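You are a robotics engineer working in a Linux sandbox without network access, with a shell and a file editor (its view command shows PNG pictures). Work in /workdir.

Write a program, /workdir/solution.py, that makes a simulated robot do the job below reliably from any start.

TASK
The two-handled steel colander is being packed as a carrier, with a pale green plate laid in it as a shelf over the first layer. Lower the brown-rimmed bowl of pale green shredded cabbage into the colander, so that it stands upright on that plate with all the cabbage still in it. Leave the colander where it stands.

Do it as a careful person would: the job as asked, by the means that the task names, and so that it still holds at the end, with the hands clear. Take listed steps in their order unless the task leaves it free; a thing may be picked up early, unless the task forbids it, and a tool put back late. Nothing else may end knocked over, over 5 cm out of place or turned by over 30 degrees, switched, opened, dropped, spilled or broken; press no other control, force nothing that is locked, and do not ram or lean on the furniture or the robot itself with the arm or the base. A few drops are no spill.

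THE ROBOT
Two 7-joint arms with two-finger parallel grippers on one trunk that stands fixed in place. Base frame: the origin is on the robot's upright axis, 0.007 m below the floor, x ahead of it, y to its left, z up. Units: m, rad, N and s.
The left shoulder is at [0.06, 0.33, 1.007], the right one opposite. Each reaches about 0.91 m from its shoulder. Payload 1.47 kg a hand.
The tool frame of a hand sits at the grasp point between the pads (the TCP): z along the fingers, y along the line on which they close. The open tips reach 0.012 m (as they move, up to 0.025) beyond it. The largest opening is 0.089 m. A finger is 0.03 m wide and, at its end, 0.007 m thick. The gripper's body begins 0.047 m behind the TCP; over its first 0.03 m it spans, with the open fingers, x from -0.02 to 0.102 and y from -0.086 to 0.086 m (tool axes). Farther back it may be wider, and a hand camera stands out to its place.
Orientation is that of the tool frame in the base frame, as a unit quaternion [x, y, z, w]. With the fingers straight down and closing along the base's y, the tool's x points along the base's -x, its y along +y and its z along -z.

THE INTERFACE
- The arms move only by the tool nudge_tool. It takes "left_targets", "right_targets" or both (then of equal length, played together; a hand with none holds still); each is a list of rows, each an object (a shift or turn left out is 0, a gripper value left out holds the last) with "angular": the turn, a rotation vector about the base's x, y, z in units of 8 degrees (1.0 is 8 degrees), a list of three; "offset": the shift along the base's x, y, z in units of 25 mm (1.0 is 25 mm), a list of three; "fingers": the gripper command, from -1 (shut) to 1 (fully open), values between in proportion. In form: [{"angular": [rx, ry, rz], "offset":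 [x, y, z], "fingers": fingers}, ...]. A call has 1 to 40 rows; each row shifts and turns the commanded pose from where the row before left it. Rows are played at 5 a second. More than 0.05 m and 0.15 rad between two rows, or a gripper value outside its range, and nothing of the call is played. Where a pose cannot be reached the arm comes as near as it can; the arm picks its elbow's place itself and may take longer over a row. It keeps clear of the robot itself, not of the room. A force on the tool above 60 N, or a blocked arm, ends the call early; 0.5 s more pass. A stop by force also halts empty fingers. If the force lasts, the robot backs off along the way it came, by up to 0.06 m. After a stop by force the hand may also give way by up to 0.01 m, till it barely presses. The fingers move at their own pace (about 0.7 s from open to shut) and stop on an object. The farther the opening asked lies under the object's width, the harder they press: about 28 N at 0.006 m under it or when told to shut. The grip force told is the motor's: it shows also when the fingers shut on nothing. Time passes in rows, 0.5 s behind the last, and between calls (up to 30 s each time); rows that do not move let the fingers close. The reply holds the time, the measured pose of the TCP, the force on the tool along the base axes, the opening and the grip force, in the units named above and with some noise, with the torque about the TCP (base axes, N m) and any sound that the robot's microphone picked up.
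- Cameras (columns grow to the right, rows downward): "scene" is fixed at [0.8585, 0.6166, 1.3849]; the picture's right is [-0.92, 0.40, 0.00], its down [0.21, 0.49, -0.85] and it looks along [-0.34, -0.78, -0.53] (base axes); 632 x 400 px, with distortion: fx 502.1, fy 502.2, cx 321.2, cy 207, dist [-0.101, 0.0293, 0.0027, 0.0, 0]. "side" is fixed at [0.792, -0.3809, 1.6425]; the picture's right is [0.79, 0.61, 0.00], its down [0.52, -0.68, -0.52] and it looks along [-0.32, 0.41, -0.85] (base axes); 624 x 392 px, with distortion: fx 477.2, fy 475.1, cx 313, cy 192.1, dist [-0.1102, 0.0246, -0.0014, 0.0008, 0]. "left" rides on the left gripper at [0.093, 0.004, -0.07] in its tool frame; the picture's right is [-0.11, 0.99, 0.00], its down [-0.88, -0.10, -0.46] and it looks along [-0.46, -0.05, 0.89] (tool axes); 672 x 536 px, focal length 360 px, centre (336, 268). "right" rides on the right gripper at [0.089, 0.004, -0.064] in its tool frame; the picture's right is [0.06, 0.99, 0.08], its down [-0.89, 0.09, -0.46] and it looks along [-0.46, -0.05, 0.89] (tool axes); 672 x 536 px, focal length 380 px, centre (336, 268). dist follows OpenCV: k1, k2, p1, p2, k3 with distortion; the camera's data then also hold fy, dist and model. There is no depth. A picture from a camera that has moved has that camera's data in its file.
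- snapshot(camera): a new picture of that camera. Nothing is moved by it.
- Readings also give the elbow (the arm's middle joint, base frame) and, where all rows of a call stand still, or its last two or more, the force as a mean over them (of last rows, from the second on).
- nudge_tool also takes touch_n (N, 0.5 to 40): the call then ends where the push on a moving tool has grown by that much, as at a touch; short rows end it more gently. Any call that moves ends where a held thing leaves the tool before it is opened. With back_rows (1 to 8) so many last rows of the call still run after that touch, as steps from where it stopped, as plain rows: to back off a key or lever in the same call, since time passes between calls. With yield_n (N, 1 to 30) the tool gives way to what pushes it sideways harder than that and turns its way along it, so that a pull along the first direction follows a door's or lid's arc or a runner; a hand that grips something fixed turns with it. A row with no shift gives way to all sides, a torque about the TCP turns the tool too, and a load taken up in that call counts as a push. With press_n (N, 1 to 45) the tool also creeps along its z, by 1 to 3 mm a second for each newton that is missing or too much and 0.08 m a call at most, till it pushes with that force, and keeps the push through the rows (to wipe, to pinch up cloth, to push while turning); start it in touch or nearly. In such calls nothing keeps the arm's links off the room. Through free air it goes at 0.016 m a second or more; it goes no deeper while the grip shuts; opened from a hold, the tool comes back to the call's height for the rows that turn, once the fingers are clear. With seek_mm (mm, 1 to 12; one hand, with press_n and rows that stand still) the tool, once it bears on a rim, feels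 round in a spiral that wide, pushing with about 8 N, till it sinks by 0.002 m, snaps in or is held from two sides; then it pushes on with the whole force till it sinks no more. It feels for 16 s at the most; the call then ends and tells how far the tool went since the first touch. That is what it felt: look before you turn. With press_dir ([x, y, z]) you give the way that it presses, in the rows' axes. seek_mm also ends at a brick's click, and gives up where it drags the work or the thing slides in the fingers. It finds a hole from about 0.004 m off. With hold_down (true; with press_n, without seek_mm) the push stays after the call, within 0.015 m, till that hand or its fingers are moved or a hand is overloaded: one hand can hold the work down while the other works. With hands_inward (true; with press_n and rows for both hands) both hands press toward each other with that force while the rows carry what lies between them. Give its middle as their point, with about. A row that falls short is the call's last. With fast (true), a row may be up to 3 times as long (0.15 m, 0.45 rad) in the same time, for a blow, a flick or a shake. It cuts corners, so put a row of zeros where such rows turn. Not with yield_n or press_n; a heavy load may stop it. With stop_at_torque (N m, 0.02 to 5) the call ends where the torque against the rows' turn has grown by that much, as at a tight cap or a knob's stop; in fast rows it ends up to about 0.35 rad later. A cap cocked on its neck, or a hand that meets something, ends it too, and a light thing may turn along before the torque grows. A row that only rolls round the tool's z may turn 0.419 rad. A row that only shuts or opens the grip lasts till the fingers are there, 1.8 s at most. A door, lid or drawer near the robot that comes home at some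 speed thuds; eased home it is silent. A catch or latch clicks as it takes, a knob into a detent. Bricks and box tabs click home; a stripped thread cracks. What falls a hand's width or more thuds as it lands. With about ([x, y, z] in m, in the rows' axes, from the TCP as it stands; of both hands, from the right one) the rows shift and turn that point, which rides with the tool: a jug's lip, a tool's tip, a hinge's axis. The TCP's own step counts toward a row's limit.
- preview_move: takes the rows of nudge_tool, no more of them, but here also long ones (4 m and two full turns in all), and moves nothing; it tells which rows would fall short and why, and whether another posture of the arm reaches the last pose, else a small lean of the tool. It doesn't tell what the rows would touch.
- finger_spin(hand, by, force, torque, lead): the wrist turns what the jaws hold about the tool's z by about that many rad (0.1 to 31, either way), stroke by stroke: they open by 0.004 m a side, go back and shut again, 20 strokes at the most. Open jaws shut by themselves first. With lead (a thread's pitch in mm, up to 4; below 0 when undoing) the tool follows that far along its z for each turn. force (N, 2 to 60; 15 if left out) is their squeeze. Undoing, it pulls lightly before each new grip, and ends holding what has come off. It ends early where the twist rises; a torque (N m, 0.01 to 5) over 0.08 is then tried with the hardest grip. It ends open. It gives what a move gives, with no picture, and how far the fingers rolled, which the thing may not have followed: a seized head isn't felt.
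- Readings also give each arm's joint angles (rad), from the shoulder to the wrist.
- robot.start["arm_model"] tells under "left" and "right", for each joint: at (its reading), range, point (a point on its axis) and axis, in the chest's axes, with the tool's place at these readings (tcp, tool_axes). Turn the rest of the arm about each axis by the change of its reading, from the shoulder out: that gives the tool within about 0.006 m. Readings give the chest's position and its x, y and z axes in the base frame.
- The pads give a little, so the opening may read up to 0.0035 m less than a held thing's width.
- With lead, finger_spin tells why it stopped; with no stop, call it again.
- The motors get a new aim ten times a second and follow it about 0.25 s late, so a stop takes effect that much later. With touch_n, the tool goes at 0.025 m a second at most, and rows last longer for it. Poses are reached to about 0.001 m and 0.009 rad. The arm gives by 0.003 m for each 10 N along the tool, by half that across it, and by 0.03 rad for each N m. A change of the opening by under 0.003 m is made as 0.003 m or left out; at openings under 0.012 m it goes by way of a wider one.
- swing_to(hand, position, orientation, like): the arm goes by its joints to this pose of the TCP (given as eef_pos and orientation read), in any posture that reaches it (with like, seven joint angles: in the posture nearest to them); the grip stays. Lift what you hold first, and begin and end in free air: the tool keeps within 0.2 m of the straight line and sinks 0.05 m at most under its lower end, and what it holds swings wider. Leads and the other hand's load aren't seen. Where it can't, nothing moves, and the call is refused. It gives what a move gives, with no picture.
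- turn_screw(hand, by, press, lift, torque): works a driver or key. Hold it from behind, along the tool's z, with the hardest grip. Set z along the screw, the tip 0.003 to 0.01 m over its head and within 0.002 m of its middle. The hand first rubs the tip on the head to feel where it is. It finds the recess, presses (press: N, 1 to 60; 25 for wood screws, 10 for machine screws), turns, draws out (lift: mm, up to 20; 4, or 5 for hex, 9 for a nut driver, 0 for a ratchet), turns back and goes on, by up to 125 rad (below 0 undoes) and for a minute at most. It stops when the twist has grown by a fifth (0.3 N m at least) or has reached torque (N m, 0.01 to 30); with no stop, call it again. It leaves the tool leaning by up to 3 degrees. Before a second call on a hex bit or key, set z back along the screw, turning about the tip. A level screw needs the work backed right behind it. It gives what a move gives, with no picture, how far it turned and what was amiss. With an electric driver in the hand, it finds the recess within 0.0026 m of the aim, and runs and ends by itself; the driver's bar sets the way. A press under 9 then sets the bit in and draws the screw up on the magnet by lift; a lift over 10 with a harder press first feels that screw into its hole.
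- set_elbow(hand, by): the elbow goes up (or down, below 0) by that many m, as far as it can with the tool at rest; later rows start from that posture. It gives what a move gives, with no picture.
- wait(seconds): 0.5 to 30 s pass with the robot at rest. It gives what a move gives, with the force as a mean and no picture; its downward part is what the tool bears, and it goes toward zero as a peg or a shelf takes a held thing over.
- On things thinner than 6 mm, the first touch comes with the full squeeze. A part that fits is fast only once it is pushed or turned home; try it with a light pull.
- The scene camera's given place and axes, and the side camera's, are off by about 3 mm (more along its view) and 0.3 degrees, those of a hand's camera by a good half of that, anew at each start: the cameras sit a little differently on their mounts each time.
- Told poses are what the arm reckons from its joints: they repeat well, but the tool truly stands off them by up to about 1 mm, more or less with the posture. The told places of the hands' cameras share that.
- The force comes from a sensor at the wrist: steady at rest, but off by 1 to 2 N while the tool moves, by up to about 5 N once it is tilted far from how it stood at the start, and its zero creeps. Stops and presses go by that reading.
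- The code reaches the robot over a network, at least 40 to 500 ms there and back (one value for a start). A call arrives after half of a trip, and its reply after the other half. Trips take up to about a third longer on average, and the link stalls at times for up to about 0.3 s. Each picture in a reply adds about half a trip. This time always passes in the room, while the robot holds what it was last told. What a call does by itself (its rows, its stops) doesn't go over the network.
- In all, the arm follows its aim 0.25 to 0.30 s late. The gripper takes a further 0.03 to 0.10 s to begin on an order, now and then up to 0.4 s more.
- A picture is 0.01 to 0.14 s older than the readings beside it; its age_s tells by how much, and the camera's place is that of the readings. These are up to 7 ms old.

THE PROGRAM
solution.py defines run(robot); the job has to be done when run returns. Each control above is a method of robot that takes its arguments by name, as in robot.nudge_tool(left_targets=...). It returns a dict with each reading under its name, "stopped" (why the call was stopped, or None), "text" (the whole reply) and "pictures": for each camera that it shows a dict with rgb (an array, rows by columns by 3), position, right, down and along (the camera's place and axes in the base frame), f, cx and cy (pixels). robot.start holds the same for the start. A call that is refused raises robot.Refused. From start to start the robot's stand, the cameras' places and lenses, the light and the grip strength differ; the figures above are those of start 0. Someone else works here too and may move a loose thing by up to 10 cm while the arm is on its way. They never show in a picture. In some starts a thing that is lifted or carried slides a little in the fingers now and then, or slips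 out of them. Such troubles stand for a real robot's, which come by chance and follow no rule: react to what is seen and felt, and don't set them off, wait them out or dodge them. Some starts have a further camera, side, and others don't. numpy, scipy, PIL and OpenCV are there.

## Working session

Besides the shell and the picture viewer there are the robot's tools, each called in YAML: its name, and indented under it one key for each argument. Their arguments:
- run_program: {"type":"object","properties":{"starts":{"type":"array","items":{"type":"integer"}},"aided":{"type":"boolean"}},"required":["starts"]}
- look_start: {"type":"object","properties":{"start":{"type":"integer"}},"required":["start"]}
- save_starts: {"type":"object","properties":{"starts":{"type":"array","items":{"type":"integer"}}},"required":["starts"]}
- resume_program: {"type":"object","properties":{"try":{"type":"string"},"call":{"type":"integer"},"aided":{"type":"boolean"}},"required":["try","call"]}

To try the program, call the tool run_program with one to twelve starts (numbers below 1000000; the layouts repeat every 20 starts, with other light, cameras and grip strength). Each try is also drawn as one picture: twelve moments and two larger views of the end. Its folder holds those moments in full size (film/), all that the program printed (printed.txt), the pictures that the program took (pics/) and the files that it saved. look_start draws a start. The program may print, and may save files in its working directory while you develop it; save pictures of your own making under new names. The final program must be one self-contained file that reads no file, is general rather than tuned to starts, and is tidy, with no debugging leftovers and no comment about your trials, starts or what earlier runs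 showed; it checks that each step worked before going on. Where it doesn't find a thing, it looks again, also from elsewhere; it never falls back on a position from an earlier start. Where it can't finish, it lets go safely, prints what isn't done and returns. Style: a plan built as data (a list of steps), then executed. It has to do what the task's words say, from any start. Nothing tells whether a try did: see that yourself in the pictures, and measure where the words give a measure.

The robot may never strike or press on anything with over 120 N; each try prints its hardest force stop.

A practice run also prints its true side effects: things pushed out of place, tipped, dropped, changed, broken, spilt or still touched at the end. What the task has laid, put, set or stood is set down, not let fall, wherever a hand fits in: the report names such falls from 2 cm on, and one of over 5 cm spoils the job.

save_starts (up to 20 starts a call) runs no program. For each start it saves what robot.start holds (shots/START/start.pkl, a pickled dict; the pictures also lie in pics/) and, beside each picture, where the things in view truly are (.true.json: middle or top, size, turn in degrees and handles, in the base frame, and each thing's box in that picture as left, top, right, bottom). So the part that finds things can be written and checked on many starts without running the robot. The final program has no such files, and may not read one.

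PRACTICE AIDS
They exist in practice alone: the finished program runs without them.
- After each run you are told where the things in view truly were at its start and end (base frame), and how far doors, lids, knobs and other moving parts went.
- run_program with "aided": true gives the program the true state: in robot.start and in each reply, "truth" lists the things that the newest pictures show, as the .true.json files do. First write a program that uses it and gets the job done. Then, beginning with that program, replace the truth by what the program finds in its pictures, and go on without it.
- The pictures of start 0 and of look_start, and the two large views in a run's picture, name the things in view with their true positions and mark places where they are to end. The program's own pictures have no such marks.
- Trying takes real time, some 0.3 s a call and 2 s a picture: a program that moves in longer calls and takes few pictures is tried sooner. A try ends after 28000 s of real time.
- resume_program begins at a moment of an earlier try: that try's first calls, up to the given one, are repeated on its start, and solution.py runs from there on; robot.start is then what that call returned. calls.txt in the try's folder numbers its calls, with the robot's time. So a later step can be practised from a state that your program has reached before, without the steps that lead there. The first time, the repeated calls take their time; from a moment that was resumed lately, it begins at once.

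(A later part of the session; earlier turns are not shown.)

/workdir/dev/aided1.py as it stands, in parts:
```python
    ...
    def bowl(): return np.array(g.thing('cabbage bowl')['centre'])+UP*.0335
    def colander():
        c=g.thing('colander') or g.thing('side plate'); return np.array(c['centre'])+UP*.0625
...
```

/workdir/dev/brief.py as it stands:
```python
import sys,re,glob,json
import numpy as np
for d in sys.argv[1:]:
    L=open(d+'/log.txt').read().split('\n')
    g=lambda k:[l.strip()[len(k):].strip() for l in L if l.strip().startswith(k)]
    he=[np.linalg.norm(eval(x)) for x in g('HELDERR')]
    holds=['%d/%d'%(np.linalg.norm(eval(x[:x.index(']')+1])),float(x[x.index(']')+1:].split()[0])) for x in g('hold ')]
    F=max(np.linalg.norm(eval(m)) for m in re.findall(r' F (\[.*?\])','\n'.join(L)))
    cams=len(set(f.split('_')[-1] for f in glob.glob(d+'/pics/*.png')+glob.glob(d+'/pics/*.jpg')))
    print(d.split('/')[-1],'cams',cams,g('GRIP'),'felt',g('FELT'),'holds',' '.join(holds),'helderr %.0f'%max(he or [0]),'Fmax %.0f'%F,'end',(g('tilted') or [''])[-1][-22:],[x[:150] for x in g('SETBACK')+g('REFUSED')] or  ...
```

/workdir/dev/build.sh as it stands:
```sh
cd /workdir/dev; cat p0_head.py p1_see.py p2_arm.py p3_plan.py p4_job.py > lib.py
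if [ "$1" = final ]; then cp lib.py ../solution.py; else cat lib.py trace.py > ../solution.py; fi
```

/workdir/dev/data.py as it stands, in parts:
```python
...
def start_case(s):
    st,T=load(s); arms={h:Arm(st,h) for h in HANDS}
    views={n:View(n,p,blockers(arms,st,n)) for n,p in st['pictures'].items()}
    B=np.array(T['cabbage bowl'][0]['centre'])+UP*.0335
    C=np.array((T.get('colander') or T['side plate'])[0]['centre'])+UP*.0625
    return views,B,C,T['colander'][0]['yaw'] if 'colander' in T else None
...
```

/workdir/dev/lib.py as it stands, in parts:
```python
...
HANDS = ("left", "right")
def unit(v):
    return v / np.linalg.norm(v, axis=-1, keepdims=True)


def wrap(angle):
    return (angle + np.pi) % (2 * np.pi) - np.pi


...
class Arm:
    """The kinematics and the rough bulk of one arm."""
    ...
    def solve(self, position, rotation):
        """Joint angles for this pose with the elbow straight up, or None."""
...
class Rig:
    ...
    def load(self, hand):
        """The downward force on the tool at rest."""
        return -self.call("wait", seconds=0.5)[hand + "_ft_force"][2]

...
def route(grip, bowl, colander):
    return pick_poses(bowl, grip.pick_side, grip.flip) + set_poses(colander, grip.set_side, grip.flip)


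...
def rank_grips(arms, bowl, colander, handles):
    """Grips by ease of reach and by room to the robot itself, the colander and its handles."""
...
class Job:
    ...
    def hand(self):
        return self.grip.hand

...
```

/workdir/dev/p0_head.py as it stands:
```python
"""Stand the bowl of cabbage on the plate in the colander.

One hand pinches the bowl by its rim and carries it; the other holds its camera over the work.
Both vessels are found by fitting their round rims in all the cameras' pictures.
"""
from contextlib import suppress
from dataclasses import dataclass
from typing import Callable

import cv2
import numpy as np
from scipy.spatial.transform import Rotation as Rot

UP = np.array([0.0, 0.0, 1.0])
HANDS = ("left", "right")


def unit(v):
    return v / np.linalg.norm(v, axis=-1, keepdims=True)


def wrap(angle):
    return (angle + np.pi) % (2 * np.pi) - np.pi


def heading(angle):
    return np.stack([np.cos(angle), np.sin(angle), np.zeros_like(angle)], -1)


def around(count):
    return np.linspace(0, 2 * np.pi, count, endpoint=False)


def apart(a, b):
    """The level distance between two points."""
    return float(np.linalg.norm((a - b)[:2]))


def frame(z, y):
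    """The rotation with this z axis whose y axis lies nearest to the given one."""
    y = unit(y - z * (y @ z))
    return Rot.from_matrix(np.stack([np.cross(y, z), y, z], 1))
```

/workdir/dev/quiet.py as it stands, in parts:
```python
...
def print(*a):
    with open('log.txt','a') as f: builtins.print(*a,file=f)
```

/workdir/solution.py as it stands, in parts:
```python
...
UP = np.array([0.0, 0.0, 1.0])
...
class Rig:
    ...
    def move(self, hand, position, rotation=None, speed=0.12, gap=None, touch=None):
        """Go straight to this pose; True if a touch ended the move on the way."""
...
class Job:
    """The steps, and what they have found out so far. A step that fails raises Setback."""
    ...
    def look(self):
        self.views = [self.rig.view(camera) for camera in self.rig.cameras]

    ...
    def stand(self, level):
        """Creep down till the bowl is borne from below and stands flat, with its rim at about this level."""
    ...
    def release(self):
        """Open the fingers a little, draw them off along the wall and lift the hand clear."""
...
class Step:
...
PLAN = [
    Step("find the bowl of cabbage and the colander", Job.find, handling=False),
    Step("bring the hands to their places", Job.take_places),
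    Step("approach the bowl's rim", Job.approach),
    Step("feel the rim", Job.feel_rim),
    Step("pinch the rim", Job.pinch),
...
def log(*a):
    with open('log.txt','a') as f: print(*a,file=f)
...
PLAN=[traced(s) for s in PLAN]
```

run_program:
  starts: [31,61,62,63,64,65,66,67,68,69,70,71]
  aided: true

```text
start 31: the program ran to its end; ended at 61 s after 48 calls; force stops 0; side effects: none; picture: runs/012_start31/film.png
truly, at the start (base frame, m): cabbage bowl middle [0.643, 0.148, 0.798], turned -3.0 degrees; side plate middle [0.804, -0.132, 0.826], turned -84.0 degrees; shredded cabbage middle [0.604, 0.176, 0.797], turned -3.0 degrees; shredded cabbage middle [0.601, 0.124, 0.797], turned -3.0 degrees; shredded cabbage middle [0.633, 0.192, 0.797], turned -3.0 degrees; shredded cabbage middle [0.628, 0.106, 0.797], turned -3.0 degrees; shredded cabbage middle [0.643, 0.148, 0.797], turned -3.0 degrees
truly, at the end (base frame, m): cabbage bowl middle [0.811, -0.135, 0.856], turned -21.0 degrees; side plate middle [0.803, -0.133, 0.826], turned -84.0 degrees; shredded cabbage middle [0.785, -0.097, 0.854], turned -22.0 degrees; shredded cabbage middle [0.766, -0.146, 0.854], turned -20.0 degrees; shredded cabbage middle [0.817, -0.091, 0.855], turned -23.0 degrees; shredded cabbage middle [0.813, -0.136, 0.855], turned -21.0 degrees; shredded cabbage middle [0.786, -0.172, 0.855], turned -19.0 degrees; shredded cabbage middle [0.856, -0.113, 0.855], turned -22.0 degrees; shredded cabbage middle [0.829, -0.181, 0.855], turned -20.0 degrees; shredded cabbage middle [0.852, -0.15, 0.855], turned -21.0 degrees; colander middle [0.804, -0.132, 0.827], turned 23.0 degrees; serving spoon middle [0.826, 0.085, 0.783], turned -24.0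 degrees; steel plate middle [0.866, 0.112, 0.78], turned 19.0 degrees; steel plate middle [0.866, 0.112, 0.776], turned 19.0 degrees; serving spoon middle [0.847, 0.134, 0.782], turned -23.0 degrees
The bowl of cabbage stands on the plate in the colander.

start 61: the program ran to its end; ended at 75 s after 47 calls; force stops 0; side effects: none; picture: runs/012_start61/film.png
truly, at the start (base frame, m): cabbage bowl middle [0.409, -0.074, 0.784], turned 96.0 degrees; side plate middle [0.718, 0.06, 0.812], turned 49.0 degrees; shredded cabbage middle [0.439, -0.112, 0.783], turned 96.0 degrees; shredded cabbage middle [0.388, -0.117, 0.784], turned 96.0 degrees; shredded cabbage middle [0.453, -0.082, 0.784], turned 96.0 degrees; shredded cabbage middle [0.368, -0.091, 0.784], turned 96.0 degrees; shredded cabbage middle [0.409, -0.074, 0.783], turned 96.0 degrees; shredded cabbage middle [0.443, -0.038, 0.784], turned 96.0 degrees; shredded cabbage middle [0.368, -0.045, 0.784], turned 96.0 degrees; shredded cabbage middle [0.405, -0.03, 0.784], turned 96.0 degrees; serving spoon middle [0.453, 0.156, 0.768], turned -5.0 degrees; steel plate middle [0.478, 0.142, 0.766], turned 38.0 degrees; serving spoon middle [0.449, 0.105, 0.768], turned -6.0 degrees; steel plate middle [0.478, 0.142, 0.762], turned 38.0 degrees; rice paper bowl middle [0.607, 0.426, 0.783], turned 93.0 degrees; colander middle [0.715, 0.065, 0.813], turned 99.0 degrees
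truly, at the end (base frame, m): cabbage bowl middle [0.723, 0.064, 0.842], turned 96.0 degrees; side plate middle [0.718, 0.06, 0.812], turned 49.0 degrees; shredded cabbage middle [0.684, 0.048, 0.84], turned 96.0 degrees; shredded cabbage middle [0.683, 0.094, 0.841], turned 95.0 degrees; shredded cabbage middle [0.704, 0.021, 0.841], turned 98.0 degrees; shredded cabbage middle [0.724, 0.064, 0.841], turned 94.0 degrees; shredded cabbage middle [0.718, 0.107, 0.841], turned 96.0 degrees; shredded cabbage middle [0.754, 0.027, 0.841], turned 98.0 degrees; shredded cabbage middle [0.756, 0.1, 0.841], turned 96.0 degrees; shredded cabbage middle [0.766, 0.056, 0.841], turned 97.0 degrees; colander middle [0.715, 0.065, 0.813], turned 99.0 degrees; serving spoon middle [0.449, 0.105, 0.768], turned -6.0 degrees; steel plate middle [0.478, 0.142, 0.766], turned 38.0 degrees; serving spoon middle [0.453, 0.156, 0.768], turned -5.0 degrees; steel plate middle [0.478, 0.142, 0.762], turned 38.0 degrees
The bowl of cabbage stands on the plate in the colander.

start 62: the program ran to its end; ended at 64 s after 48 calls; force stops 0; side effects: none; picture: runs/012_start62/film.png
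truly, at the start (base frame, m): cabbage bowl middle [0.433, -0.056, 0.8], turned 76.0 degrees; side plate middle [0.724, 0.07, 0.828], turned 137.0 degrees; shredded cabbage middle [0.448, -0.102, 0.799], turned 76.0 degrees; shredded cabbage middle [0.398, -0.09, 0.799], turned 76.0 degrees; shredded cabbage middle [0.471, -0.079, 0.799], turned 76.0 degrees; shredded cabbage middle [0.433, -0.057, 0.799], turned 76.0 degrees; shredded cabbage middle [0.388, -0.058, 0.799], turned 76.0 degrees; shredded cabbage middle [0.477, -0.034, 0.799], turned 76.0 degrees; shredded cabbage middle [0.404, -0.015, 0.799], turned 76.0 degrees; serving spoon middle [0.47, 0.136, 0.783], turned 89.0 degrees; shredded cabbage middle [0.444, -0.014, 0.799], turned 76.0 degrees; steel plate middle [0.482, 0.16, 0.781], turned 131.0 degrees; steel plate middle [0.482, 0.16, 0.777], turned 131.0 degrees; serving spoon middle [0.519, 0.134, 0.783], turned 88.0 degrees; rice paper bowl middle [0.607, 0.438, 0.799], turned 94.0 degrees; colander middle [0.727, 0.072, 0.829], turned 98.0 degrees
truly, at the end (base frame, m): cabbage bowl middle [0.733, 0.072, 0.858], turned 78.0 degrees; side plate middle [0.724, 0.07, 0.828], turned 137.0 degrees; shredded cabbage middle [0.691, 0.07, 0.856], turned 76.0 degrees; shredded cabbage middle [0.702, 0.037, 0.856], turned 80.0 degrees; shredded cabbage middle [0.706, 0.113, 0.857], turned 75.0 degrees; shredded cabbage middle [0.735, 0.072, 0.857], turned 76.0 degrees; shredded cabbage middle [0.752, 0.027, 0.857], turned 80.0 degrees; shredded cabbage middle [0.744, 0.114, 0.857], turned 76.0 degrees; shredded cabbage middle [0.772, 0.051, 0.857], turned 79.0 degrees; shredded cabbage middle [0.777, 0.095, 0.857], turned 77.0 degrees; colander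 middle [0.727, 0.072, 0.829], turned 98.0 degrees; serving spoon middle [0.519, 0.134, 0.783], turned 88.0 degrees; steel plate middle [0.482, 0.16, 0.781], turned 131.0 degrees; serving spoon middle [0.47, 0.136, 0.783], turned 89.0 degrees; steel plate middle [0.482, 0.16, 0.777], turned 131.0 degrees
The bowl of cabbage stands on the plate in the colander.

start 63: the program ran to its end; ended at 66 s after 47 calls; force stops 0; side effects: none; picture: runs/012_start63/film.png
truly, at the start (base frame, m): cabbage bowl middle [0.334, -0.028, 0.785], turned 87.0 degrees; side plate middle [0.628, 0.073, 0.813], turned 25.0 degrees; shredded cabbage middle [0.358, -0.07, 0.784], turned 88.0 degrees; shredded cabbage middle [0.376, -0.043, 0.784], turned 88.0 degrees; shredded cabbage middle [0.306, -0.068, 0.784], turned 87.0 degrees; serving spoon middle [0.389, 0.159, 0.77], turned 92.0 degrees; serving spoon middle [0.444, 0.161, 0.77], turned 91.0 degrees; steel plate middle [0.4, 0.187, 0.768], turned 134.0 degrees; shredded cabbage middle [0.373, 0.002, 0.784], turned 87.0 degrees; shredded cabbage middle [0.334, -0.029, 0.784], turned 87.0 degrees; steel plate middle [0.4, 0.187, 0.763], turned 134.0 degrees; shredded cabbage middle [0.291, -0.039, 0.784], turned 87.0 degrees; shredded cabbage middle [0.336, 0.015, 0.784], turned 87.0 degrees; shredded cabbage middle [0.298, 0.006, 0.784], turned 87.0 degrees; colander middle [0.624, 0.077, 0.814], turned 78.0 degrees; rice paper bowl middle [0.538, 0.458, 0.783], turned 91.0 degrees
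truly, at the end (base frame, m): cabbage bowl middle [0.624, 0.082, 0.843], turned 85.0 degrees; side plate middle [0.628, 0.073, 0.813], turned 25.0 degrees; shredded cabbage middle [0.592, 0.117, 0.84], turned 84.0 degrees; shredded cabbage middle [0.582, 0.072, 0.841], turned 84.0 degrees; shredded cabbage middle [0.63, 0.125, 0.842], turned 83.0 degrees; shredded cabbage middle [0.625, 0.08, 0.842], turned 85.0 degrees; shredded cabbage middle [0.596, 0.042, 0.842], turned 86.0 degrees; shredded cabbage middle [0.664, 0.109, 0.841], turned 84.0 degrees; shredded cabbage middle [0.646, 0.039, 0.842], turned 86.0 degrees; shredded cabbage middle [0.665, 0.064, 0.842], turned 84.0 degrees; colander middle [0.624, 0.077, 0.814], turned 78.0 degrees; serving spoon middle [0.444, 0.161, 0.77], turned 91.0 degrees; steel plate middle [0.4, 0.187, 0.768], turned 134.0 degrees; serving spoon middle [0.389, 0.159, 0.77], turned 92.0 degrees; steel plate middle [0.4, 0.187, 0.763], turned 134.0 degrees; rice paper bowl middle [0.538, 0.458, 0.783], turned 91.0 degrees
The bowl of cabbage stands on the plate in the colander.

start 64: the program ran to its end; ended at 64 s after 47 calls; force stops 0; side effects: none; picture: runs/012_start64/film.png
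truly, at the start (base frame, m): cabbage bowl middle [0.382, -0.074, 0.803], turned 111.0 degrees; side plate middle [0.67, 0.072, 0.831], turned -159.0 degrees; serving spoon middle [0.403, 0.149, 0.786], turned -1.0 degrees; steel plate middle [0.427, 0.137, 0.784], turned 42.0 degrees; steel plate middle [0.427, 0.137, 0.78], turned 42.0 degrees; serving spoon middle [0.402, 0.1, 0.786], turned -1.0 degrees; shredded cabbage middle [0.372, -0.122, 0.803], turned 111.0 degrees; shredded cabbage middle [0.346, -0.101, 0.803], turned 111.0 degrees; shredded cabbage middle [0.42, -0.103, 0.802], turned 111.0 degrees; shredded cabbage middle [0.405, -0.032, 0.802], turned 110.0 degrees; shredded cabbage middle [0.366, -0.034, 0.802], turned 111.0 degrees; shredded cabbage middle [0.382, -0.074, 0.802], turned 111.0 degrees; shredded cabbage middle [0.335, -0.057, 0.802], turned 110.0 degrees; shredded cabbage middle [0.426, -0.071, 0.803], turned 111.0 degrees; colander middle [0.666, 0.068, 0.832], turned 92.0 degrees; rice paper bowl middle [0.547, 0.42, 0.802], turned 95.0 degrees
truly, at the end (base frame, m): cabbage bowl middle [0.676, 0.067, 0.861], turned 112.0 degrees; side plate middle [0.67, 0.072, 0.831], turned -159.0 degrees; shredded cabbage middle [0.643, 0.04, 0.859], turned 111.0 degrees; shredded cabbage middle [0.632, 0.085, 0.859], turned 110.0 degrees; shredded cabbage middle [0.67, 0.02, 0.86], turned 113.0 degrees; shredded cabbage middle [0.662, 0.109, 0.86], turned 110.0 degrees; shredded cabbage middle [0.679, 0.067, 0.86], turned 111.0 degrees; shredded cabbage middle [0.716, 0.04, 0.86], turned 113.0 degrees; shredded cabbage middle [0.7, 0.11, 0.86], turned 110.0 degrees; shredded cabbage middle [0.721, 0.071, 0.86], turned 112.0 degrees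; colander middle [0.666, 0.068, 0.832], turned 92.0 degrees; serving spoon middle [0.402, 0.1, 0.786], turned -1.0 degrees; steel plate middle [0.427, 0.137, 0.784], turned 42.0 degrees; serving spoon middle [0.403, 0.149, 0.786], turned -1.0 degrees; steel plate middle [0.427, 0.137, 0.78], turned 42.0 degrees; rice paper bowl middle [0.547, 0.42, 0.802], turned 95.0 degrees
The bowl of cabbage stands on the plate in the colander.

start 65: the program ran to its end; ended at 77 s after 47 calls; force stops 0; side effects: none; picture: runs/012_start65/film.png
truly, at the start (base frame, m): cabbage bowl middle [0.306, -0.052, 0.785], turned 74.0 degrees; side plate middle [0.63, 0.06, 0.813], turned 136.0 degrees; shredded cabbage middle [0.343, -0.077, 0.784], turned 74.0 degrees; shredded cabbage middle [0.319, -0.099, 0.784], turned 74.0 degrees; shredded cabbage middle [0.351, -0.032, 0.784], turned 74.0 degrees; shredded cabbage middle [0.306, -0.053, 0.783], turned 74.0 degrees; shredded cabbage middle [0.27, -0.085, 0.784], turned 74.0 degrees; shredded cabbage middle [0.318, -0.01, 0.784], turned 74.0 degrees; serving spoon middle [0.369, 0.144, 0.768], turned 75.0 degrees; serving spoon middle [0.418, 0.131, 0.769], turned 74.0 degrees; steel plate middle [0.387, 0.165, 0.767], turned 117.0 degrees; steel plate middle [0.387, 0.165, 0.762], turned 117.0 degrees; shredded cabbage middle [0.261, -0.053, 0.784], turned 74.0 degrees; shredded cabbage middle [0.279, -0.011, 0.784], turned 74.0 degrees; colander middle [0.63, 0.055, 0.813], turned 80.0 degrees
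truly, at the end (base frame, m): cabbage bowl middle [0.636, 0.053, 0.843], turned 103.0 degrees; side plate middle [0.631, 0.059, 0.812], turned 136.0 degrees; shredded cabbage middle [0.594, 0.075, 0.84], turned 102.0 degrees; shredded cabbage middle [0.627, 0.094, 0.842], turned 103.0 degrees; shredded cabbage middle [0.597, 0.03, 0.842], turned 102.0 degrees; shredded cabbage middle [0.637, 0.051, 0.841], turned 103.0 degrees; shredded cabbage middle [0.665, 0.091, 0.841], turned 103.0 degrees; shredded cabbage middle [0.62, 0.008, 0.841], turned 103.0 degrees; shredded cabbage middle [0.68, 0.048, 0.841], turned 103.0 degrees; shredded cabbage middle [0.669, 0.018, 0.841], turned 103.0 degrees; colander middle [0.63, 0.055, 0.813], turned 80.0 degrees; serving spoon middle [0.418, 0.131, 0.769], turned 74.0 degrees; steel plate middle [0.387, 0.165, 0.767], turned 117.0 degrees; serving spoon middle [0.369, 0.144, 0.768], turned 75.0 degrees; steel plate middle [0.387, 0.165, 0.762], turned 117.0 degrees; rice paper bowl middle [0.555, 0.426, 0.783], turned 86.0 degrees
The bowl of cabbage stands on the plate in the colander.

start 66: the program ran to its end; ended at 65 s after 47 calls; force stops 0; side effects: none; picture: runs/012_start66/film.png
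truly, at the start (base frame, m): cabbage bowl middle [0.312, 0.001, 0.79], turned 101.0 degrees; side plate middle [0.613, 0.126, 0.818], turned 71.0 degrees; shredded cabbage middle [0.345, -0.034, 0.789], turned 102.0 degrees; serving spoon middle [0.356, 0.197, 0.773], turned 59.0 degrees; serving spoon middle [0.398, 0.172, 0.773], turned 58.0 degrees; steel plate middle [0.379, 0.212, 0.771], turned 101.0 degrees; shredded cabbage middle [0.356, -0.004, 0.789], turned 101.0 degrees; shredded cabbage middle [0.294, -0.045, 0.789], turned 101.0 degrees; steel plate middle [0.379, 0.212, 0.767], turned 101.0 degrees; shredded cabbage middle [0.312, 0.001, 0.789], turned 101.0 degrees; shredded cabbage middle [0.341, 0.039, 0.788], turned 101.0 degrees; shredded cabbage middle [0.272, -0.02, 0.789], turned 101.0 degrees; shredded cabbage middle [0.303, 0.044, 0.789], turned 101.0 degrees; shredded cabbage middle [0.268, 0.026, 0.789], turned 101.0 degrees; rice paper bowl middle [0.505, 0.489, 0.788], turned 93.0 degrees; colander middle [0.619, 0.129, 0.818], turned 85.0 degrees
truly, at the end (base frame, m): cabbage bowl middle [0.625, 0.125, 0.847], turned 73.0 degrees; side plate middle [0.613, 0.126, 0.817], turned 71.0 degrees; shredded cabbage middle [0.59, 0.095, 0.846], turned 73.0 degrees; shredded cabbage middle [0.582, 0.127, 0.846], turned 71.0 degrees; shredded cabbage middle [0.639, 0.079, 0.847], turned 74.0 degrees; shredded cabbage middle [0.626, 0.126, 0.847], turned 71.0 degrees; shredded cabbage middle [0.601, 0.168, 0.847], turned 71.0 degrees; shredded cabbage middle [0.662, 0.101, 0.846], turned 74.0 degrees; shredded cabbage middle [0.639, 0.166, 0.847], turned 71.0 degrees; shredded cabbage middle [0.67, 0.144, 0.846], turned 72.0 degrees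; colander middle [0.619, 0.129, 0.818], turned 85.0 degrees; serving spoon middle [0.398, 0.172, 0.773], turned 58.0 degrees; steel plate middle [0.379, 0.212, 0.771], turned 101.0 degrees; steel plate middle [0.379, 0.212, 0.767], turned 101.0 degrees; serving spoon middle [0.356, 0.197, 0.773], turned 59.0 degrees
The bowl of cabbage stands on the plate in the colander.

start 67: the program ran to its end; ended at 67 s after 46 calls; force stops 0; side effects: none; picture: runs/012_start67/film.png
truly, at the start (base frame, m): cabbage bowl middle [0.694, 0.173, 0.797], turned -6.0 degrees; side plate middle [0.781, -0.144, 0.825], turned 50.0 degrees
truly, at the end (base frame, m): cabbage bowl middle [0.782, -0.151, 0.855], turned 8.0 degrees; side plate middle [0.781, -0.144, 0.825], turned 50.0 degrees; shredded cabbage middle [0.765, -0.112, 0.854], turned 8.0 degrees; shredded cabbage middle [0.739, -0.133, 0.853], turned 9.0 degrees; shredded cabbage middle [0.81, -0.111, 0.854], turned 6.0 degrees; shredded cabbage middle [0.746, -0.184, 0.854], turned 10.0 degrees; shredded cabbage middle [0.782, -0.153, 0.854], turned 7.0 degrees; shredded cabbage middle [0.825, -0.146, 0.854], turned 7.0 degrees; shredded cabbage middle [0.775, -0.195, 0.854], turned 9.0 degrees; shredded cabbage middle [0.818, -0.184, 0.854], turned 7.0 degrees; colander middle [0.778, -0.147, 0.826], turned -1.0 degrees; serving spoon middle [0.846, 0.105, 0.781], turned -76.0 degrees; steel plate middle [0.89, 0.09, 0.779], turned -33.0 degrees; steel plate middle [0.89, 0.09, 0.775], turned -33.0 degrees; serving spoon middle [0.896, 0.118, 0.781], turned -75.0 degrees
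The bowl of cabbage stands on the plate in the colander.

start 68: the program ran to its end; ended at 180 s after 131 calls; force stops 0; side effects: none; picture: runs/012_start68/film.png
truly, at the start (base frame, m): cabbage bowl middle [0.503, 0.071, 0.798], turned 63.0 degrees; side plate middle [0.818, -0.063, 0.826], turned -136.0 degrees; shredded cabbage middle [0.484, 0.117, 0.798], turned 63.0 degrees; shredded cabbage middle [0.459, 0.079, 0.798], turned 63.0 degrees; shredded cabbage middle [0.522, 0.11, 0.798], turned 63.0 degrees; shredded cabbage middle [0.503, 0.071, 0.798], turned 63.0 degrees; shredded cabbage middle [0.461, 0.046, 0.798], turned 63.0 degrees; shredded cabbage middle [0.551, 0.083, 0.798], turned 63.0 degrees; shredded cabbage middle [0.507, 0.023, 0.798], turned 64.0 degrees; shredded cabbage middle [0.535, 0.04, 0.798], turned 64.0 degrees; serving spoon middle [0.655, 0.149, 0.782], turned -25.0 degrees; steel plate middle [0.694, 0.174, 0.78], turned 18.0 degrees; serving spoon middle [0.676, 0.195, 0.782], turned -24.0 degrees; steel plate middle [0.694, 0.174, 0.776], turned 18.0 degrees
truly, at the end (base frame, m): cabbage bowl middle [0.822, -0.066, 0.856], turned 64.0 degrees; side plate middle [0.82, -0.063, 0.826], turned -136.0 degrees; shredded cabbage middle [0.781, -0.059, 0.855], turned 64.0 degrees; shredded cabbage middle [0.807, -0.021, 0.854], turned 60.0 degrees; shredded cabbage middle [0.783, -0.093, 0.855], turned 65.0 degrees; shredded cabbage middle [0.824, -0.068, 0.856], turned 61.0 degrees; shredded cabbage middle [0.844, -0.03, 0.856], turned 61.0 degrees; shredded cabbage middle [0.828, -0.115, 0.856], turned 64.0 degrees; shredded cabbage middle [0.871, -0.057, 0.856], turned 61.0 degrees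; shredded cabbage middle [0.855, -0.098, 0.856], turned 63.0 degrees; colander middle [0.819, -0.068, 0.827], turned 59.0 degrees; serving spoon middle [0.655, 0.149, 0.782], turned -25.0 degrees; steel plate middle [0.694, 0.174, 0.78], turned 18.0 degrees; steel plate middle [0.694, 0.174, 0.776], turned 18.0 degrees; serving spoon middle [0.676, 0.195, 0.782], turned -24.0 degrees
Couldn't lift the bowl: the bowl has slid in the fingers.
Couldn't lift the bowl: the bowl has slid in the fingers.
The bowl of cabbage stands on the plate in the colander.

start 69: the program ran to its end; ended at 71 s after 48 calls; force stops 0; side effects: none; picture: runs/012_start69/film.png
truly, at the start (base frame, m): cabbage bowl middle [0.479, -0.08, 0.788], turned 79.0 degrees; side plate middle [0.788, 0.056, 0.816], turned 112.0 degrees; shredded cabbage middle [0.446, -0.116, 0.787], turned 79.0 degrees; shredded cabbage middle [0.497, -0.126, 0.787], turned 79.0 degrees; shredded cabbage middle [0.435, -0.085, 0.787], turned 79.0 degrees; shredded cabbage middle [0.479, -0.081, 0.787], turned 79.0 degrees; serving spoon middle [0.517, 0.1, 0.771], turned 70.0 degrees; shredded cabbage middle [0.519, -0.102, 0.787], turned 79.0 degrees; steel plate middle [0.536, 0.119, 0.769], turned 112.0 degrees; shredded cabbage middle [0.449, -0.041, 0.787], turned 78.0 degrees; steel plate middle [0.536, 0.119, 0.764], turned 112.0 degrees; shredded cabbage middle [0.523, -0.056, 0.787], turned 79.0 degrees; serving spoon middle [0.562, 0.083, 0.771], turned 69.0 degrees; shredded cabbage middle [0.488, -0.038, 0.787], turned 79.0 degrees; colander middle [0.783, 0.052, 0.816], turned 104.0 degrees; rice paper bowl middle [0.667, 0.41, 0.786], turned 93.0 degrees
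truly, at the end (base frame, m): cabbage bowl middle [0.788, 0.05, 0.846], turned 78.0 degrees; side plate middle [0.788, 0.056, 0.815], turned 112.0 degrees; shredded cabbage middle [0.746, 0.048, 0.844], turned 77.0 degrees; shredded cabbage middle [0.757, 0.015, 0.843], turned 80.0 degrees; shredded cabbage middle [0.76, 0.091, 0.845], turned 76.0 degrees; shredded cabbage middle [0.79, 0.05, 0.844], turned 77.0 degrees; shredded cabbage middle [0.807, 0.005, 0.845], turned 81.0 degrees; shredded cabbage middle [0.798, 0.092, 0.845], turned 77.0 degrees; shredded cabbage middle [0.827, 0.029, 0.845], turned 80.0 degrees; shredded cabbage middle [0.831, 0.073, 0.845], turned 78.0 degrees; colander middle [0.783, 0.052, 0.816], turned 104.0 degrees; serving spoon middle [0.562, 0.083, 0.771], turned 69.0 degrees; steel plate middle [0.536, 0.119, 0.769], turned 112.0 degrees; serving spoon middle [0.517, 0.1, 0.771], turned 70.0 degrees; steel plate middle [0.536, 0.119, 0.764], turned 112.0 degrees
The bowl of cabbage stands on the plate in the colander.

start 70: the program ran to its end; ended at 64 s after 47 calls; force stops 0; side effects: none; picture: runs/012_start70/film.png
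truly, at the start (base frame, m): cabbage bowl middle [0.388, -0.05, 0.802], turned 83.0 degrees; side plate middle [0.695, 0.078, 0.83], turned -96.0 degrees; serving spoon middle [0.441, 0.144, 0.786], turned 87.0 degrees; steel plate middle [0.454, 0.169, 0.784], turned 129.0 degrees; serving spoon middle [0.493, 0.141, 0.786], turned 86.0 degrees; steel plate middle [0.454, 0.169, 0.779], turned 129.0 degrees; shredded cabbage middle [0.393, -0.007, 0.801], turned 83.0 degrees; shredded cabbage middle [0.357, -0.088, 0.801], turned 83.0 degrees; shredded cabbage middle [0.408, -0.094, 0.801], turned 83.0 degrees; shredded cabbage middle [0.429, -0.023, 0.801], turned 83.0 degrees; shredded cabbage middle [0.354, -0.013, 0.801], turned 83.0 degrees; shredded cabbage middle [0.343, -0.057, 0.801], turned 83.0 degrees; shredded cabbage middle [0.388, -0.05, 0.802], turned 83.0 degrees; shredded cabbage middle [0.428, -0.068, 0.801], turned 83.0 degrees; colander middle [0.695, 0.081, 0.831], turned 82.0 degrees; rice paper bowl middle [0.566, 0.452, 0.8], turned 95.0 degrees
truly, at the end (base frame, m): cabbage bowl middle [0.698, 0.078, 0.86], turned 83.0 degrees; side plate middle [0.695, 0.078, 0.83], turned -96.0 degrees; shredded cabbage middle [0.656, 0.07, 0.858], turned 82.0 degrees; shredded cabbage middle [0.67, 0.04, 0.858], turned 85.0 degrees; shredded cabbage middle [0.666, 0.115, 0.858], turned 81.0 degrees; shredded cabbage middle [0.7, 0.077, 0.86], turned 80.0 degrees; shredded cabbage middle [0.72, 0.035, 0.859], turned 84.0 degrees; shredded cabbage middle [0.704, 0.12, 0.859], turned 83.0 degrees; shredded cabbage middle [0.739, 0.059, 0.859], turned 83.0 degrees; shredded cabbage middle [0.74, 0.104, 0.859], turned 81.0 degrees; colander middle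 [0.695, 0.081, 0.831], turned 82.0 degrees; serving spoon middle [0.493, 0.141, 0.786], turned 86.0 degrees; steel plate middle [0.454, 0.169, 0.784], turned 129.0 degrees; serving spoon middle [0.441, 0.144, 0.786], turned 87.0 degrees; steel plate middle [0.454, 0.169, 0.779], turned 129.0 degrees
The bowl of cabbage stands on the plate in the colander.

start 71: the program ran to its end; ended at 60 s after 48 calls; force stops 0; side effects: none; picture: runs/012_start71/film.png
truly, at the start (base frame, m): cabbage bowl middle [0.643, 0.148, 0.798], turned -3.0 degrees; side plate middle [0.804, -0.132, 0.826], turned -84.0 degrees; shredded cabbage middle [0.601, 0.124, 0.797], turned -3.0 degrees; shredded cabbage middle [0.604, 0.176, 0.797], turned -3.0 degrees; shredded cabbage middle [0.628, 0.106, 0.797], turned -3.0 degrees; shredded cabbage middle [0.633, 0.192, 0.797], turned -3.0 degrees; shredded cabbage middle [0.643, 0.148, 0.797], turned -3.0 degrees; shredded cabbage middle [0.674, 0.109, 0.797], turned -3.0 degrees; shredded cabbage middle [0.678, 0.184, 0.797], turned -3.0 degrees; shredded cabbage middle [0.687, 0.146, 0.797], turned -3.0 degrees
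truly, at the end (base frame, m): cabbage bowl middle [0.81, -0.13, 0.856], turned -21.0 degrees; side plate middle [0.804, -0.132, 0.826], turned -84.0 degrees; shredded cabbage middle [0.783, -0.093, 0.854], turned -21.0 degrees; shredded cabbage middle [0.764, -0.141, 0.855], turned -19.0 degrees; shredded cabbage middle [0.815, -0.086, 0.855], turned -22.0 degrees; shredded cabbage middle [0.81, -0.131, 0.855], turned -21.0 degrees; shredded cabbage middle [0.784, -0.166, 0.855], turned -19.0 degrees; shredded cabbage middle [0.854, -0.107, 0.855], turned -22.0 degrees; shredded cabbage middle [0.827, -0.175, 0.855], turned -20.0 degrees; shredded cabbage middle [0.85, -0.145, 0.855], turned -21.0 degrees; colander middle [0.804, -0.132, 0.827], turned 23.0 degrees; serving spoon middle [0.826, 0.085, 0.783], turned -24.0 degrees; steel plate middle [0.866, 0.112, 0.78], turned 19.0 degrees; steel plate middle [0.866, 0.112, 0.776], turned 19.0 degrees; serving spoon middle [0.847, 0.134, 0.782], turned -23.0 degrees
The bowl of cabbage stands on the plate in the colander.
```

```bash
cd /workdir && python3 dev/brief.py runs/012_start*
```

```text
012_start31 cams 4 ['right -1 [165. 150.]'] felt ['2.1 [-0.9, -2.7, 1.9]'] holds 5/0 5/0 3/0 3/0 2/0 helderr 3 Fmax 5 end 'tilt 0.4 match 0.79') 
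012_start61 cams 4 ['left 1 [195. 195.]'] felt ['-0.7 [-1.1, 1.5, 1.7]'] holds 3/0 2/0 3/0 2/0 2/0 helderr 3 Fmax 7 end 'tilt 0.2 match 0.81') 
012_start62 cams 4 ['left 1 [195. 195.]'] felt ['1.0 [-1.1, 1.2, 1.7]'] holds 3/0 2/0 2/0 3/0 2/0 helderr 2 Fmax 6 end 'tilt 0.4 match 0.80') 
012_start63 cams 4 ['right -1 [150. 150.]'] felt ['0.4 [-2.1, -2.8, 2.0]'] holds 5/2 5/2 5/2 7/2 3/2 helderr 10 Fmax 5 end 'tilt 0.3 match 0.75') 
012_start64 cams 4 ['left 1 [195. 195.]'] felt ['-0.8 [-2.7, 2.0, 1.4]'] holds 3/0 3/0 3/0 3/0 3/0 helderr 4 Fmax 7 end 'tilt 0.2 match 0.79') 
012_start65 cams 4 ['right -1 [120. 150.]'] felt ['1.8 [-1.3, -3.4, 2.1]'] holds 11/2 2/0 3/0 3/0 2/0 helderr 15 Fmax 4 end 'tilt 0.3 match 0.75') 
012_start66 cams 4 ['left 1 [240. 210.]'] felt ['2.1 [0.3, 2.9, 1.6]'] holds 1/1 1/1 4/0 4/0 5/1 helderr 4 Fmax 6 end 'tilt 0.2 match 0.78') 
012_start67 cams 4 ['left -1 [120. 135.]'] felt ['-2.9 [-1.8, 1.5, 1.3]'] holds 2/1 2/1 3/1 2/1 1/1 helderr 5 Fmax 4 end 'tilt 0.5 match 0.79') 
012_start68 cams 4 ['right -1 [165. 165.]', 'right -1 [165. 165.]', 'right -1 [165. 165.]'] felt ['2.9 [0.3, -0.9, 1.3]', '2.8 [0.5, -0.6, 1.2]', '2.8 [0.4, -0.5, 1.3]'] holds 2/0 16/4 11/0 2/0 27/15 9/0 2/1 2/0 2/0 3/1 3/1 helderr 4 Fmax 6 end 'tilt 0.3 match 0.77') ['the bowl has slid in the fingers', 'the bowl has slid in the fingers']
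012_start69 cams 4 ['left 1 [195. 195.]'] felt ['2.6 [1.9, -0.0, 1.8]'] holds 4/0 2/0 1/0 2/0 1/0 helderr 3 Fmax 7 end 'tilt 0.5 match 0.76') 
012_start70 cams 4 ['left 1 [195. 195.]'] felt ['1.3 [-1.3, 0.2, 1.7]'] holds 4/1 3/1 2/0 6/1 2/1 helderr 5 Fmax 7 end 'tilt 0.4 match 0.79') 
012_start71 cams 4 ['right -1 [165. 150.]'] felt ['2.8 [-0.2, -1.7, 1.7]'] holds 0/1 3/1 10/0 10/0 9/1 helderr 3 Fmax 4 end 'tilt 0.3 match 0.79') 
```

```bash
cd /workdir/dev && cat > t10.py <<'E'
from data import *
from multiprocessing import Pool
def one(s):
    st,T=load(s); arms={h:Arm(st,h) for h in HANDS}; V,B,C,yaw=start_case(s); rng=np.random.default_rng(s); out=[]
    hb=np.radians(yaw if yaw is not None else 90)
    for dB,dC in (([-.08,0,0],[0,0,0]),(unit((C-B)*[1,1,0])*.1,[0,0,0]),([0,0,0],[.1,0,0]),([0,0,0],[0.07,-.07,0]),([0,0,0],unit((B-C)*[1,1,0])*.1)):
        b,c=B+dB,C+dC; G=rank_grips(arms,b,c,hb)
        if not G: out.append('NONE'); continue
        g=G[0]; qs=[arms[g.hand].solve(*p) for p in route(g,b,c)]
        out.append('%s%+d %3d>%3d h%2d s%.1f'%(g.hand[0],g.flip,*np.degrees([g.pick_side,g.set_side]).round(),np.degrees(abs(wrap(2*(g.set_side-hb))))/2,sum(map(strain,qs))))
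    return '%2d B%.2f C%.2f '%(s,B[0],C[0])+' | '.join(out)
if __name__=='__main__':
    print([s for s in range(60) if 'side' not in load(s)[0]['pictures']])
    print('\n'.join(Pool(2).map(one,[3,5,6,8,9,11,12,14,28,31,40,47])))
E
python3 t10.py
```

```text
[]
 3 B0.33 C0.62 r-1 105>150 h72 s0.0 | r-1 150>150 h72 s0.0 | l+1 225>210 h47 s0.0 | r-1 150>150 h72 s0.0 | r-1 135>135 h57 s0.0
 5 B0.31 C0.63 r-1 105>150 h70 s0.0 | l+1 195>195 h64 s0.0 | r-1 120>165 h85 s0.0 | r-1 120>150 h70 s0.0 | r-1 120>135 h54 s0.0
 6 B0.31 C0.62 l+1 270>210 h54 s0.0 | l+1 210>210 h54 s0.0 | l+1 240>210 h54 s0.0 | l+1 240>210 h54 s0.0 | l+1 240>210 h54 s0.0
 8 B0.50 C0.82 r-1 165>165 h74 s0.0 | r-1 165>165 h74 s0.0 | r-1 180>195 h74 s3.1 | r-1 180>180 h90 s0.5 | r-1 150>150 h60 s0.0
 9 B0.48 C0.78 l+1 195>195 h89 s0.0 | l+1 195>195 h89 s0.0 | l+1 180>180 h76 s0.8 | r-1 150>180 h76 s0.2 | l+1 195>195 h89 s0.0
11 B0.54 C0.83 l+1 195>195 h74 s0.0 | l+1 195>195 h74 s0.0 | l+1 180>165 h74 s3.3 | l+1 180>165 h74 s2.3 | l+1 195>195 h74 s0.0
12 B0.72 C0.81 r-1 165>150 h60 s0.1 | r-1 165>150 h60 s0.0 | r-1 180>180 h90 s0.7 | r-1 180>165 h74 s0.2 | r-1 180>165 h74 s0.1
14 B0.33 C0.66 r-1 105>135 h65 s0.0 | l+1 195>195 h54 s0.0 | r-1 135>150 h80 s0.1 | r-1 135>135 h65 s0.0 | r-1 120>120 h49 s0.0
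28 B0.50 C0.82 r-1 165>165 h74 s0.0 | r-1 165>165 h74 s0.0 | r-1 180>195 h74 s3.1 | r-1 180>180 h90 s0.5 | r-1 150>150 h60 s0.0
31 B0.64 C0.80 r-1 165>165 h74 s0.0 | r-1 165>165 h74 s0.0 | r-1 180>180 h90 s0.6 | r-1 180>165 h74 s0.1 | r-1 180>165 h74 s0.0
40 B0.51 C0.82 l+1 195>195 h74 s0.0 | l+1 195>195 h74 s0.0 | l+1 180>165 h74 s3.6 | r-1 165>195 h74 s1.6 | l+1 195>195 h74 s0.0
47 B0.69 C0.78 r+1 255>240 h60 s0.2 | r-1 165>135 h44 s0.3 | r+1 255>225 h45 s0.7 | r+1 255>225 h45 s0.0 | l-1 120>120 h59 s0.0
```

```bash
cd /workdir/dev && cat > inject.py <<'E'

# ---- development: stand-ins for moved things and a missing camera
_run=run
def run(robot):
    robot.start['pictures'].pop('side',None)
    job=Job(robot)
    for s in PLAN[:5]: s.act(job)
    B,C=job.bowl.centre,job.colander.centre
    d=np.array([-0.06,0,0]) if B[0]<0.35 else unit((C-B)*[1,1,0])*0.1
    h=job.hand; p=job.pick[0]
    job.rig.move(h,p+0.03*UP,speed=0.04); job.rig.move(h,p+0.03*UP+d,speed=0.04); job.rig.move(h,p+0.01*UP+d,speed=0.04)
    job.stand(B[2]); job.release(); job.look()
    log('=========== relocated')
    global Job_
    once=set()
    def shifted(step,what,by):
        def act(j):
            step.act(j)
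            if step.name not in once:
                once.add(step.name); f=getattr(j,what); f.centre=f.centre+by; log('SHIFTED',what,by)
        return Step(step.name,act,step.handling)
    PLAN[1]=shifted(PLAN[1],'bowl',np.array([0.0,0.07,0]))
    PLAN[5]=shifted(PLAN[5],'colander',np.array([-0.06,0.07,0]))
    real=Job.__init__
    Job.__init__=lambda self,r: self.__dict__.update(job.__dict__)
    _run(robot)
E
sh build.sh; cat inject.py >> ../solution.py
```

```text
(no output)
```

run_program:
  starts: [6,9,47,14]
  aided: true

```text
start 6: the program crashed; ended at 42 s after 27 calls; force stops 0; side effects: cabbage bowl is still touched; picture: runs/013_start6/film.png
truly, at the start (base frame, m): cabbage bowl middle [0.312, 0.001, 0.79], turned 101.0 degrees; side plate middle [0.619, 0.129, 0.818], turned -150.0 degrees; serving spoon middle [0.398, 0.172, 0.773], turned 58.0 degrees; serving spoon middle [0.356, 0.197, 0.773], turned 59.0 degrees; steel plate middle [0.379, 0.212, 0.771], turned 101.0 degrees; steel plate middle [0.379, 0.212, 0.767], turned 101.0 degrees; shredded cabbage middle [0.345, -0.034, 0.789], turned 101.0 degrees; shredded cabbage middle [0.356, -0.004, 0.789], turned 101.0 degrees; shredded cabbage middle [0.294, -0.045, 0.789], turned 101.0 degrees; shredded cabbage middle [0.312, 0.001, 0.789], turned 101.0 degrees; shredded cabbage middle [0.342, 0.04, 0.789], turned 101.0 degrees; shredded cabbage middle [0.272, -0.02, 0.789], turned 101.0 degrees; shredded cabbage middle [0.303, 0.044, 0.789], turned 101.0 degrees; colander middle [0.619, 0.129, 0.818], turned 85.0 degrees; shredded cabbage middle [0.268, 0.026, 0.789], turned 101.0 degrees; rice paper bowl middle [0.505, 0.489, 0.788], turned 93.0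 degrees
truly, at the end (base frame, m): cabbage bowl middle [0.25, 0.002, 0.798], turned 103.0 degrees; side plate middle [0.619, 0.129, 0.818], turned -150.0 degrees; shredded cabbage middle [0.236, -0.041, 0.795], turned 104.0 degrees; shredded cabbage middle [0.213, -0.017, 0.796], turned 102.0 degrees; shredded cabbage middle [0.286, -0.03, 0.798], turned 105.0 degrees; shredded cabbage middle [0.252, 0.004, 0.798], turned 102.0 degrees; shredded cabbage middle [0.207, 0.028, 0.797], turned 100.0 degrees; shredded cabbage middle [0.294, 0.0, 0.798], turned 105.0 degrees; shredded cabbage middle [0.241, 0.045, 0.797], turned 101.0 degrees; shredded cabbage middle [0.279, 0.042, 0.798], turned 103.0 degrees; serving spoon middle [0.356, 0.197, 0.773], turned 59.0 degrees; steel plate middle [0.379, 0.212, 0.771], turned 101.0 degrees; steel plate middle [0.379, 0.212, 0.767], turned 101.0 degrees; serving spoon middle [0.398, 0.172, 0.773], turned 58.0 degrees
Traceback (most recent call last):
  File "solution.py", line 1108, in run
    job.stand(B[2]); job.release(); job.look()
    ~~~~~~~~~^^^^^^
  File "solution.py", line 939, in stand
    touched = rig.move(hand, lowest, speed=0.008, touch=3)
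  File "solution.py", line 513, in move
    raise Setback(stopped or f"the {hand} hand fell short")
<run_path>.Setback: the left hand fell short

start 9: the program ran to its end; ended at 280 s after 180 calls; force stops 0; side effects: none; picture: runs/013_start9/film.png
truly, at the start (base frame, m): cabbage bowl middle [0.479, -0.08, 0.788], turned 79.0 degrees; side plate middle [0.788, 0.056, 0.816], turned 112.0 degrees; shredded cabbage middle [0.497, -0.126, 0.787], turned 79.0 degrees; shredded cabbage middle [0.519, -0.102, 0.787], turned 79.0 degrees; shredded cabbage middle [0.446, -0.116, 0.787], turned 79.0 degrees; serving spoon middle [0.517, 0.1, 0.771], turned 70.0 degrees; shredded cabbage middle [0.479, -0.081, 0.787], turned 79.0 degrees; steel plate middle [0.536, 0.119, 0.769], turned 112.0 degrees; shredded cabbage middle [0.523, -0.056, 0.787], turned 79.0 degrees; steel plate middle [0.536, 0.119, 0.764], turned 112.0 degrees; shredded cabbage middle [0.435, -0.085, 0.787], turned 79.0 degrees; serving spoon middle [0.562, 0.083, 0.771], turned 69.0 degrees; shredded cabbage middle [0.488, -0.038, 0.787], turned 79.0 degrees; shredded cabbage middle [0.449, -0.041, 0.787], turned 78.0 degrees; colander middle [0.783, 0.052, 0.816], turned 104.0 degrees
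truly, at the end (base frame, m): cabbage bowl middle [0.789, 0.05, 0.846], turned 83.0 degrees; side plate middle [0.788, 0.056, 0.815], turned 112.0 degrees; shredded cabbage middle [0.747, 0.044, 0.844], turned 81.0 degrees; shredded cabbage middle [0.761, 0.012, 0.844], turned 85.0 degrees; shredded cabbage middle [0.758, 0.088, 0.845], turned 80.0 degrees; shredded cabbage middle [0.791, 0.049, 0.844], turned 80.0 degrees; shredded cabbage middle [0.811, 0.007, 0.845], turned 85.0 degrees; shredded cabbage middle [0.795, 0.093, 0.845], turned 81.0 degrees; shredded cabbage middle [0.83, 0.032, 0.845], turned 84.0 degrees; shredded cabbage middle [0.83, 0.077, 0.845], turned 82.0 degrees; colander middle [0.783, 0.052, 0.816], turned 104.0 degrees; serving spoon middle [0.559, 0.09, 0.771], turned 67.0 degrees; steel plate middle [0.534, 0.125, 0.769], turned 112.0 degrees; steel plate middle [0.534, 0.124, 0.764], turned 112.0 degrees; serving spoon middle [0.515, 0.106, 0.771], turned 69.0 degrees
Couldn't approach the bowl's rim: the bowl or the colander is no longer where it was.
Couldn't lift the bowl: the bowl has slid in the fingers.
Couldn't lift the bowl: the bowl has slid in the fingers.
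The bowl of cabbage stands on the plate in the colander.

start 47: the program ran to its end; ended at 125 s after 103 calls; force stops 0; side effects: none; picture: runs/013_start47/film.png
truly, at the start (base frame, m): cabbage bowl middle [0.694, 0.173, 0.797], turned -6.0 degrees; side plate middle [0.781, -0.144, 0.825], turned 50.0 degrees; shredded cabbage middle [0.65, 0.152, 0.797], turned -6.0 degrees; shredded cabbage middle [0.656, 0.204, 0.797], turned -6.0 degrees; shredded cabbage middle [0.676, 0.132, 0.797], turned -6.0 degrees; shredded cabbage middle [0.686, 0.217, 0.797], turned -6.0 degrees; shredded cabbage middle [0.694, 0.173, 0.796], turned -6.0 degrees; shredded cabbage middle [0.722, 0.132, 0.797], turned -6.0 degrees; shredded cabbage middle [0.731, 0.207, 0.797], turned -7.0 degrees; shredded cabbage middle [0.737, 0.169, 0.797], turned -6.0 degrees; colander middle [0.778, -0.147, 0.826], turned -1.0 degrees
truly, at the end (base frame, m): cabbage bowl middle [0.782, -0.15, 0.855], turned -37.0 degrees; side plate middle [0.781, -0.144, 0.825], turned 50.0 degrees; shredded cabbage middle [0.766, -0.108, 0.853], turned -35.0 degrees; shredded cabbage middle [0.736, -0.15, 0.853], turned -36.0 degrees; shredded cabbage middle [0.799, -0.111, 0.854], turned -38.0 degrees; shredded cabbage middle [0.783, -0.152, 0.854], turned -37.0 degrees; shredded cabbage middle [0.748, -0.179, 0.855], turned -36.0 degrees; shredded cabbage middle [0.832, -0.141, 0.855], turned -38.0 degrees; shredded cabbage middle [0.787, -0.2, 0.855], turned -36.0 degrees; shredded cabbage middle [0.817, -0.176, 0.855], turned -37.0 degrees; colander middle [0.778, -0.147, 0.826], turned -1.0 degrees; serving spoon middle [0.846, 0.105, 0.781], turned -76.0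 degrees; steel plate middle [0.89, 0.09, 0.779], turned -33.0 degrees; steel plate middle [0.89, 0.09, 0.775], turned -33.0 degrees; serving spoon middle [0.896, 0.118, 0.781], turned -75.0 degrees
Couldn't approach the bowl's rim: the bowl or the colander is no longer where it was.
The bowl of cabbage stands on the plate in the colander.

start 14: the program ran to its end; ended at 171 s after 138 calls; force stops 0; side effects: none; picture: runs/013_start14/film.png
truly, at the start (base frame, m): cabbage bowl middle [0.331, -0.111, 0.795], turned 76.0 degrees; side plate middle [0.653, -0.024, 0.822], turned 65.0 degrees; serving spoon middle [0.387, 0.091, 0.778], turned 16.0 degrees; steel plate middle [0.414, 0.087, 0.776], turned 59.0 degrees; serving spoon middle [0.401, 0.043, 0.778], turned 15.0 degrees; steel plate middle [0.414, 0.087, 0.772], turned 59.0 degrees; shredded cabbage middle [0.341, -0.069, 0.794], turned 76.0 degrees; shredded cabbage middle [0.375, -0.089, 0.794], turned 76.0 degrees; shredded cabbage middle [0.346, -0.157, 0.794], turned 77.0 degrees; shredded cabbage middle [0.296, -0.145, 0.794], turned 76.0 degrees; shredded cabbage middle [0.302, -0.071, 0.794], turned 76.0 degrees; shredded cabbage middle [0.369, -0.134, 0.794], turned 77.0 degrees; colander middle [0.655, -0.03, 0.823], turned 70.0 degrees; shredded cabbage middle [0.331, -0.112, 0.793], turned 76.0 degrees; shredded cabbage middle [0.286, -0.114, 0.794], turned 76.0 degrees; rice paper bowl middle [0.588, 0.35, 0.793], turned 86.0 degrees
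truly, at the end (base frame, m): cabbage bowl middle [0.661, -0.035, 0.852], turned 90.0 degrees; side plate middle [0.653, -0.024, 0.822], turned 65.0 degrees; shredded cabbage middle [0.623, -0.007, 0.85], turned 94.0 degrees; shredded cabbage middle [0.659, 0.007, 0.851], turned 92.0 degrees; shredded cabbage middle [0.619, -0.052, 0.852], turned 95.0 degrees; shredded cabbage middle [0.662, -0.037, 0.851], turned 94.0 degrees; shredded cabbage middle [0.696, -0.002, 0.851], turned 93.0 degrees; shredded cabbage middle [0.638, -0.077, 0.851], turned 94.0 degrees; shredded cabbage middle [0.703, -0.046, 0.852], turned 93.0 degrees; shredded cabbage middle [0.689, -0.074, 0.852], turned 93.0 degrees; colander middle [0.655, -0.03, 0.823], turned 70.0 degrees; serving spoon middle [0.401, 0.043, 0.778], turned 15.0 degrees; steel plate middle [0.414, 0.087, 0.776], turned 59.0 degrees; serving spoon middle [0.387, 0.091, 0.778], turned 16.0 degrees; steel plate middle [0.414, 0.087, 0.772], turned 59.0 degrees; rice paper bowl middle [0.588, 0.35, 0.793], turned 86.0 degrees
Couldn't approach the bowl's rim: the bowl or the colander is no longer where it was.
Couldn't carry the bowl over the colander: the right hand fell short.
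The bowl of cabbage stands on the plate in the colander.
```

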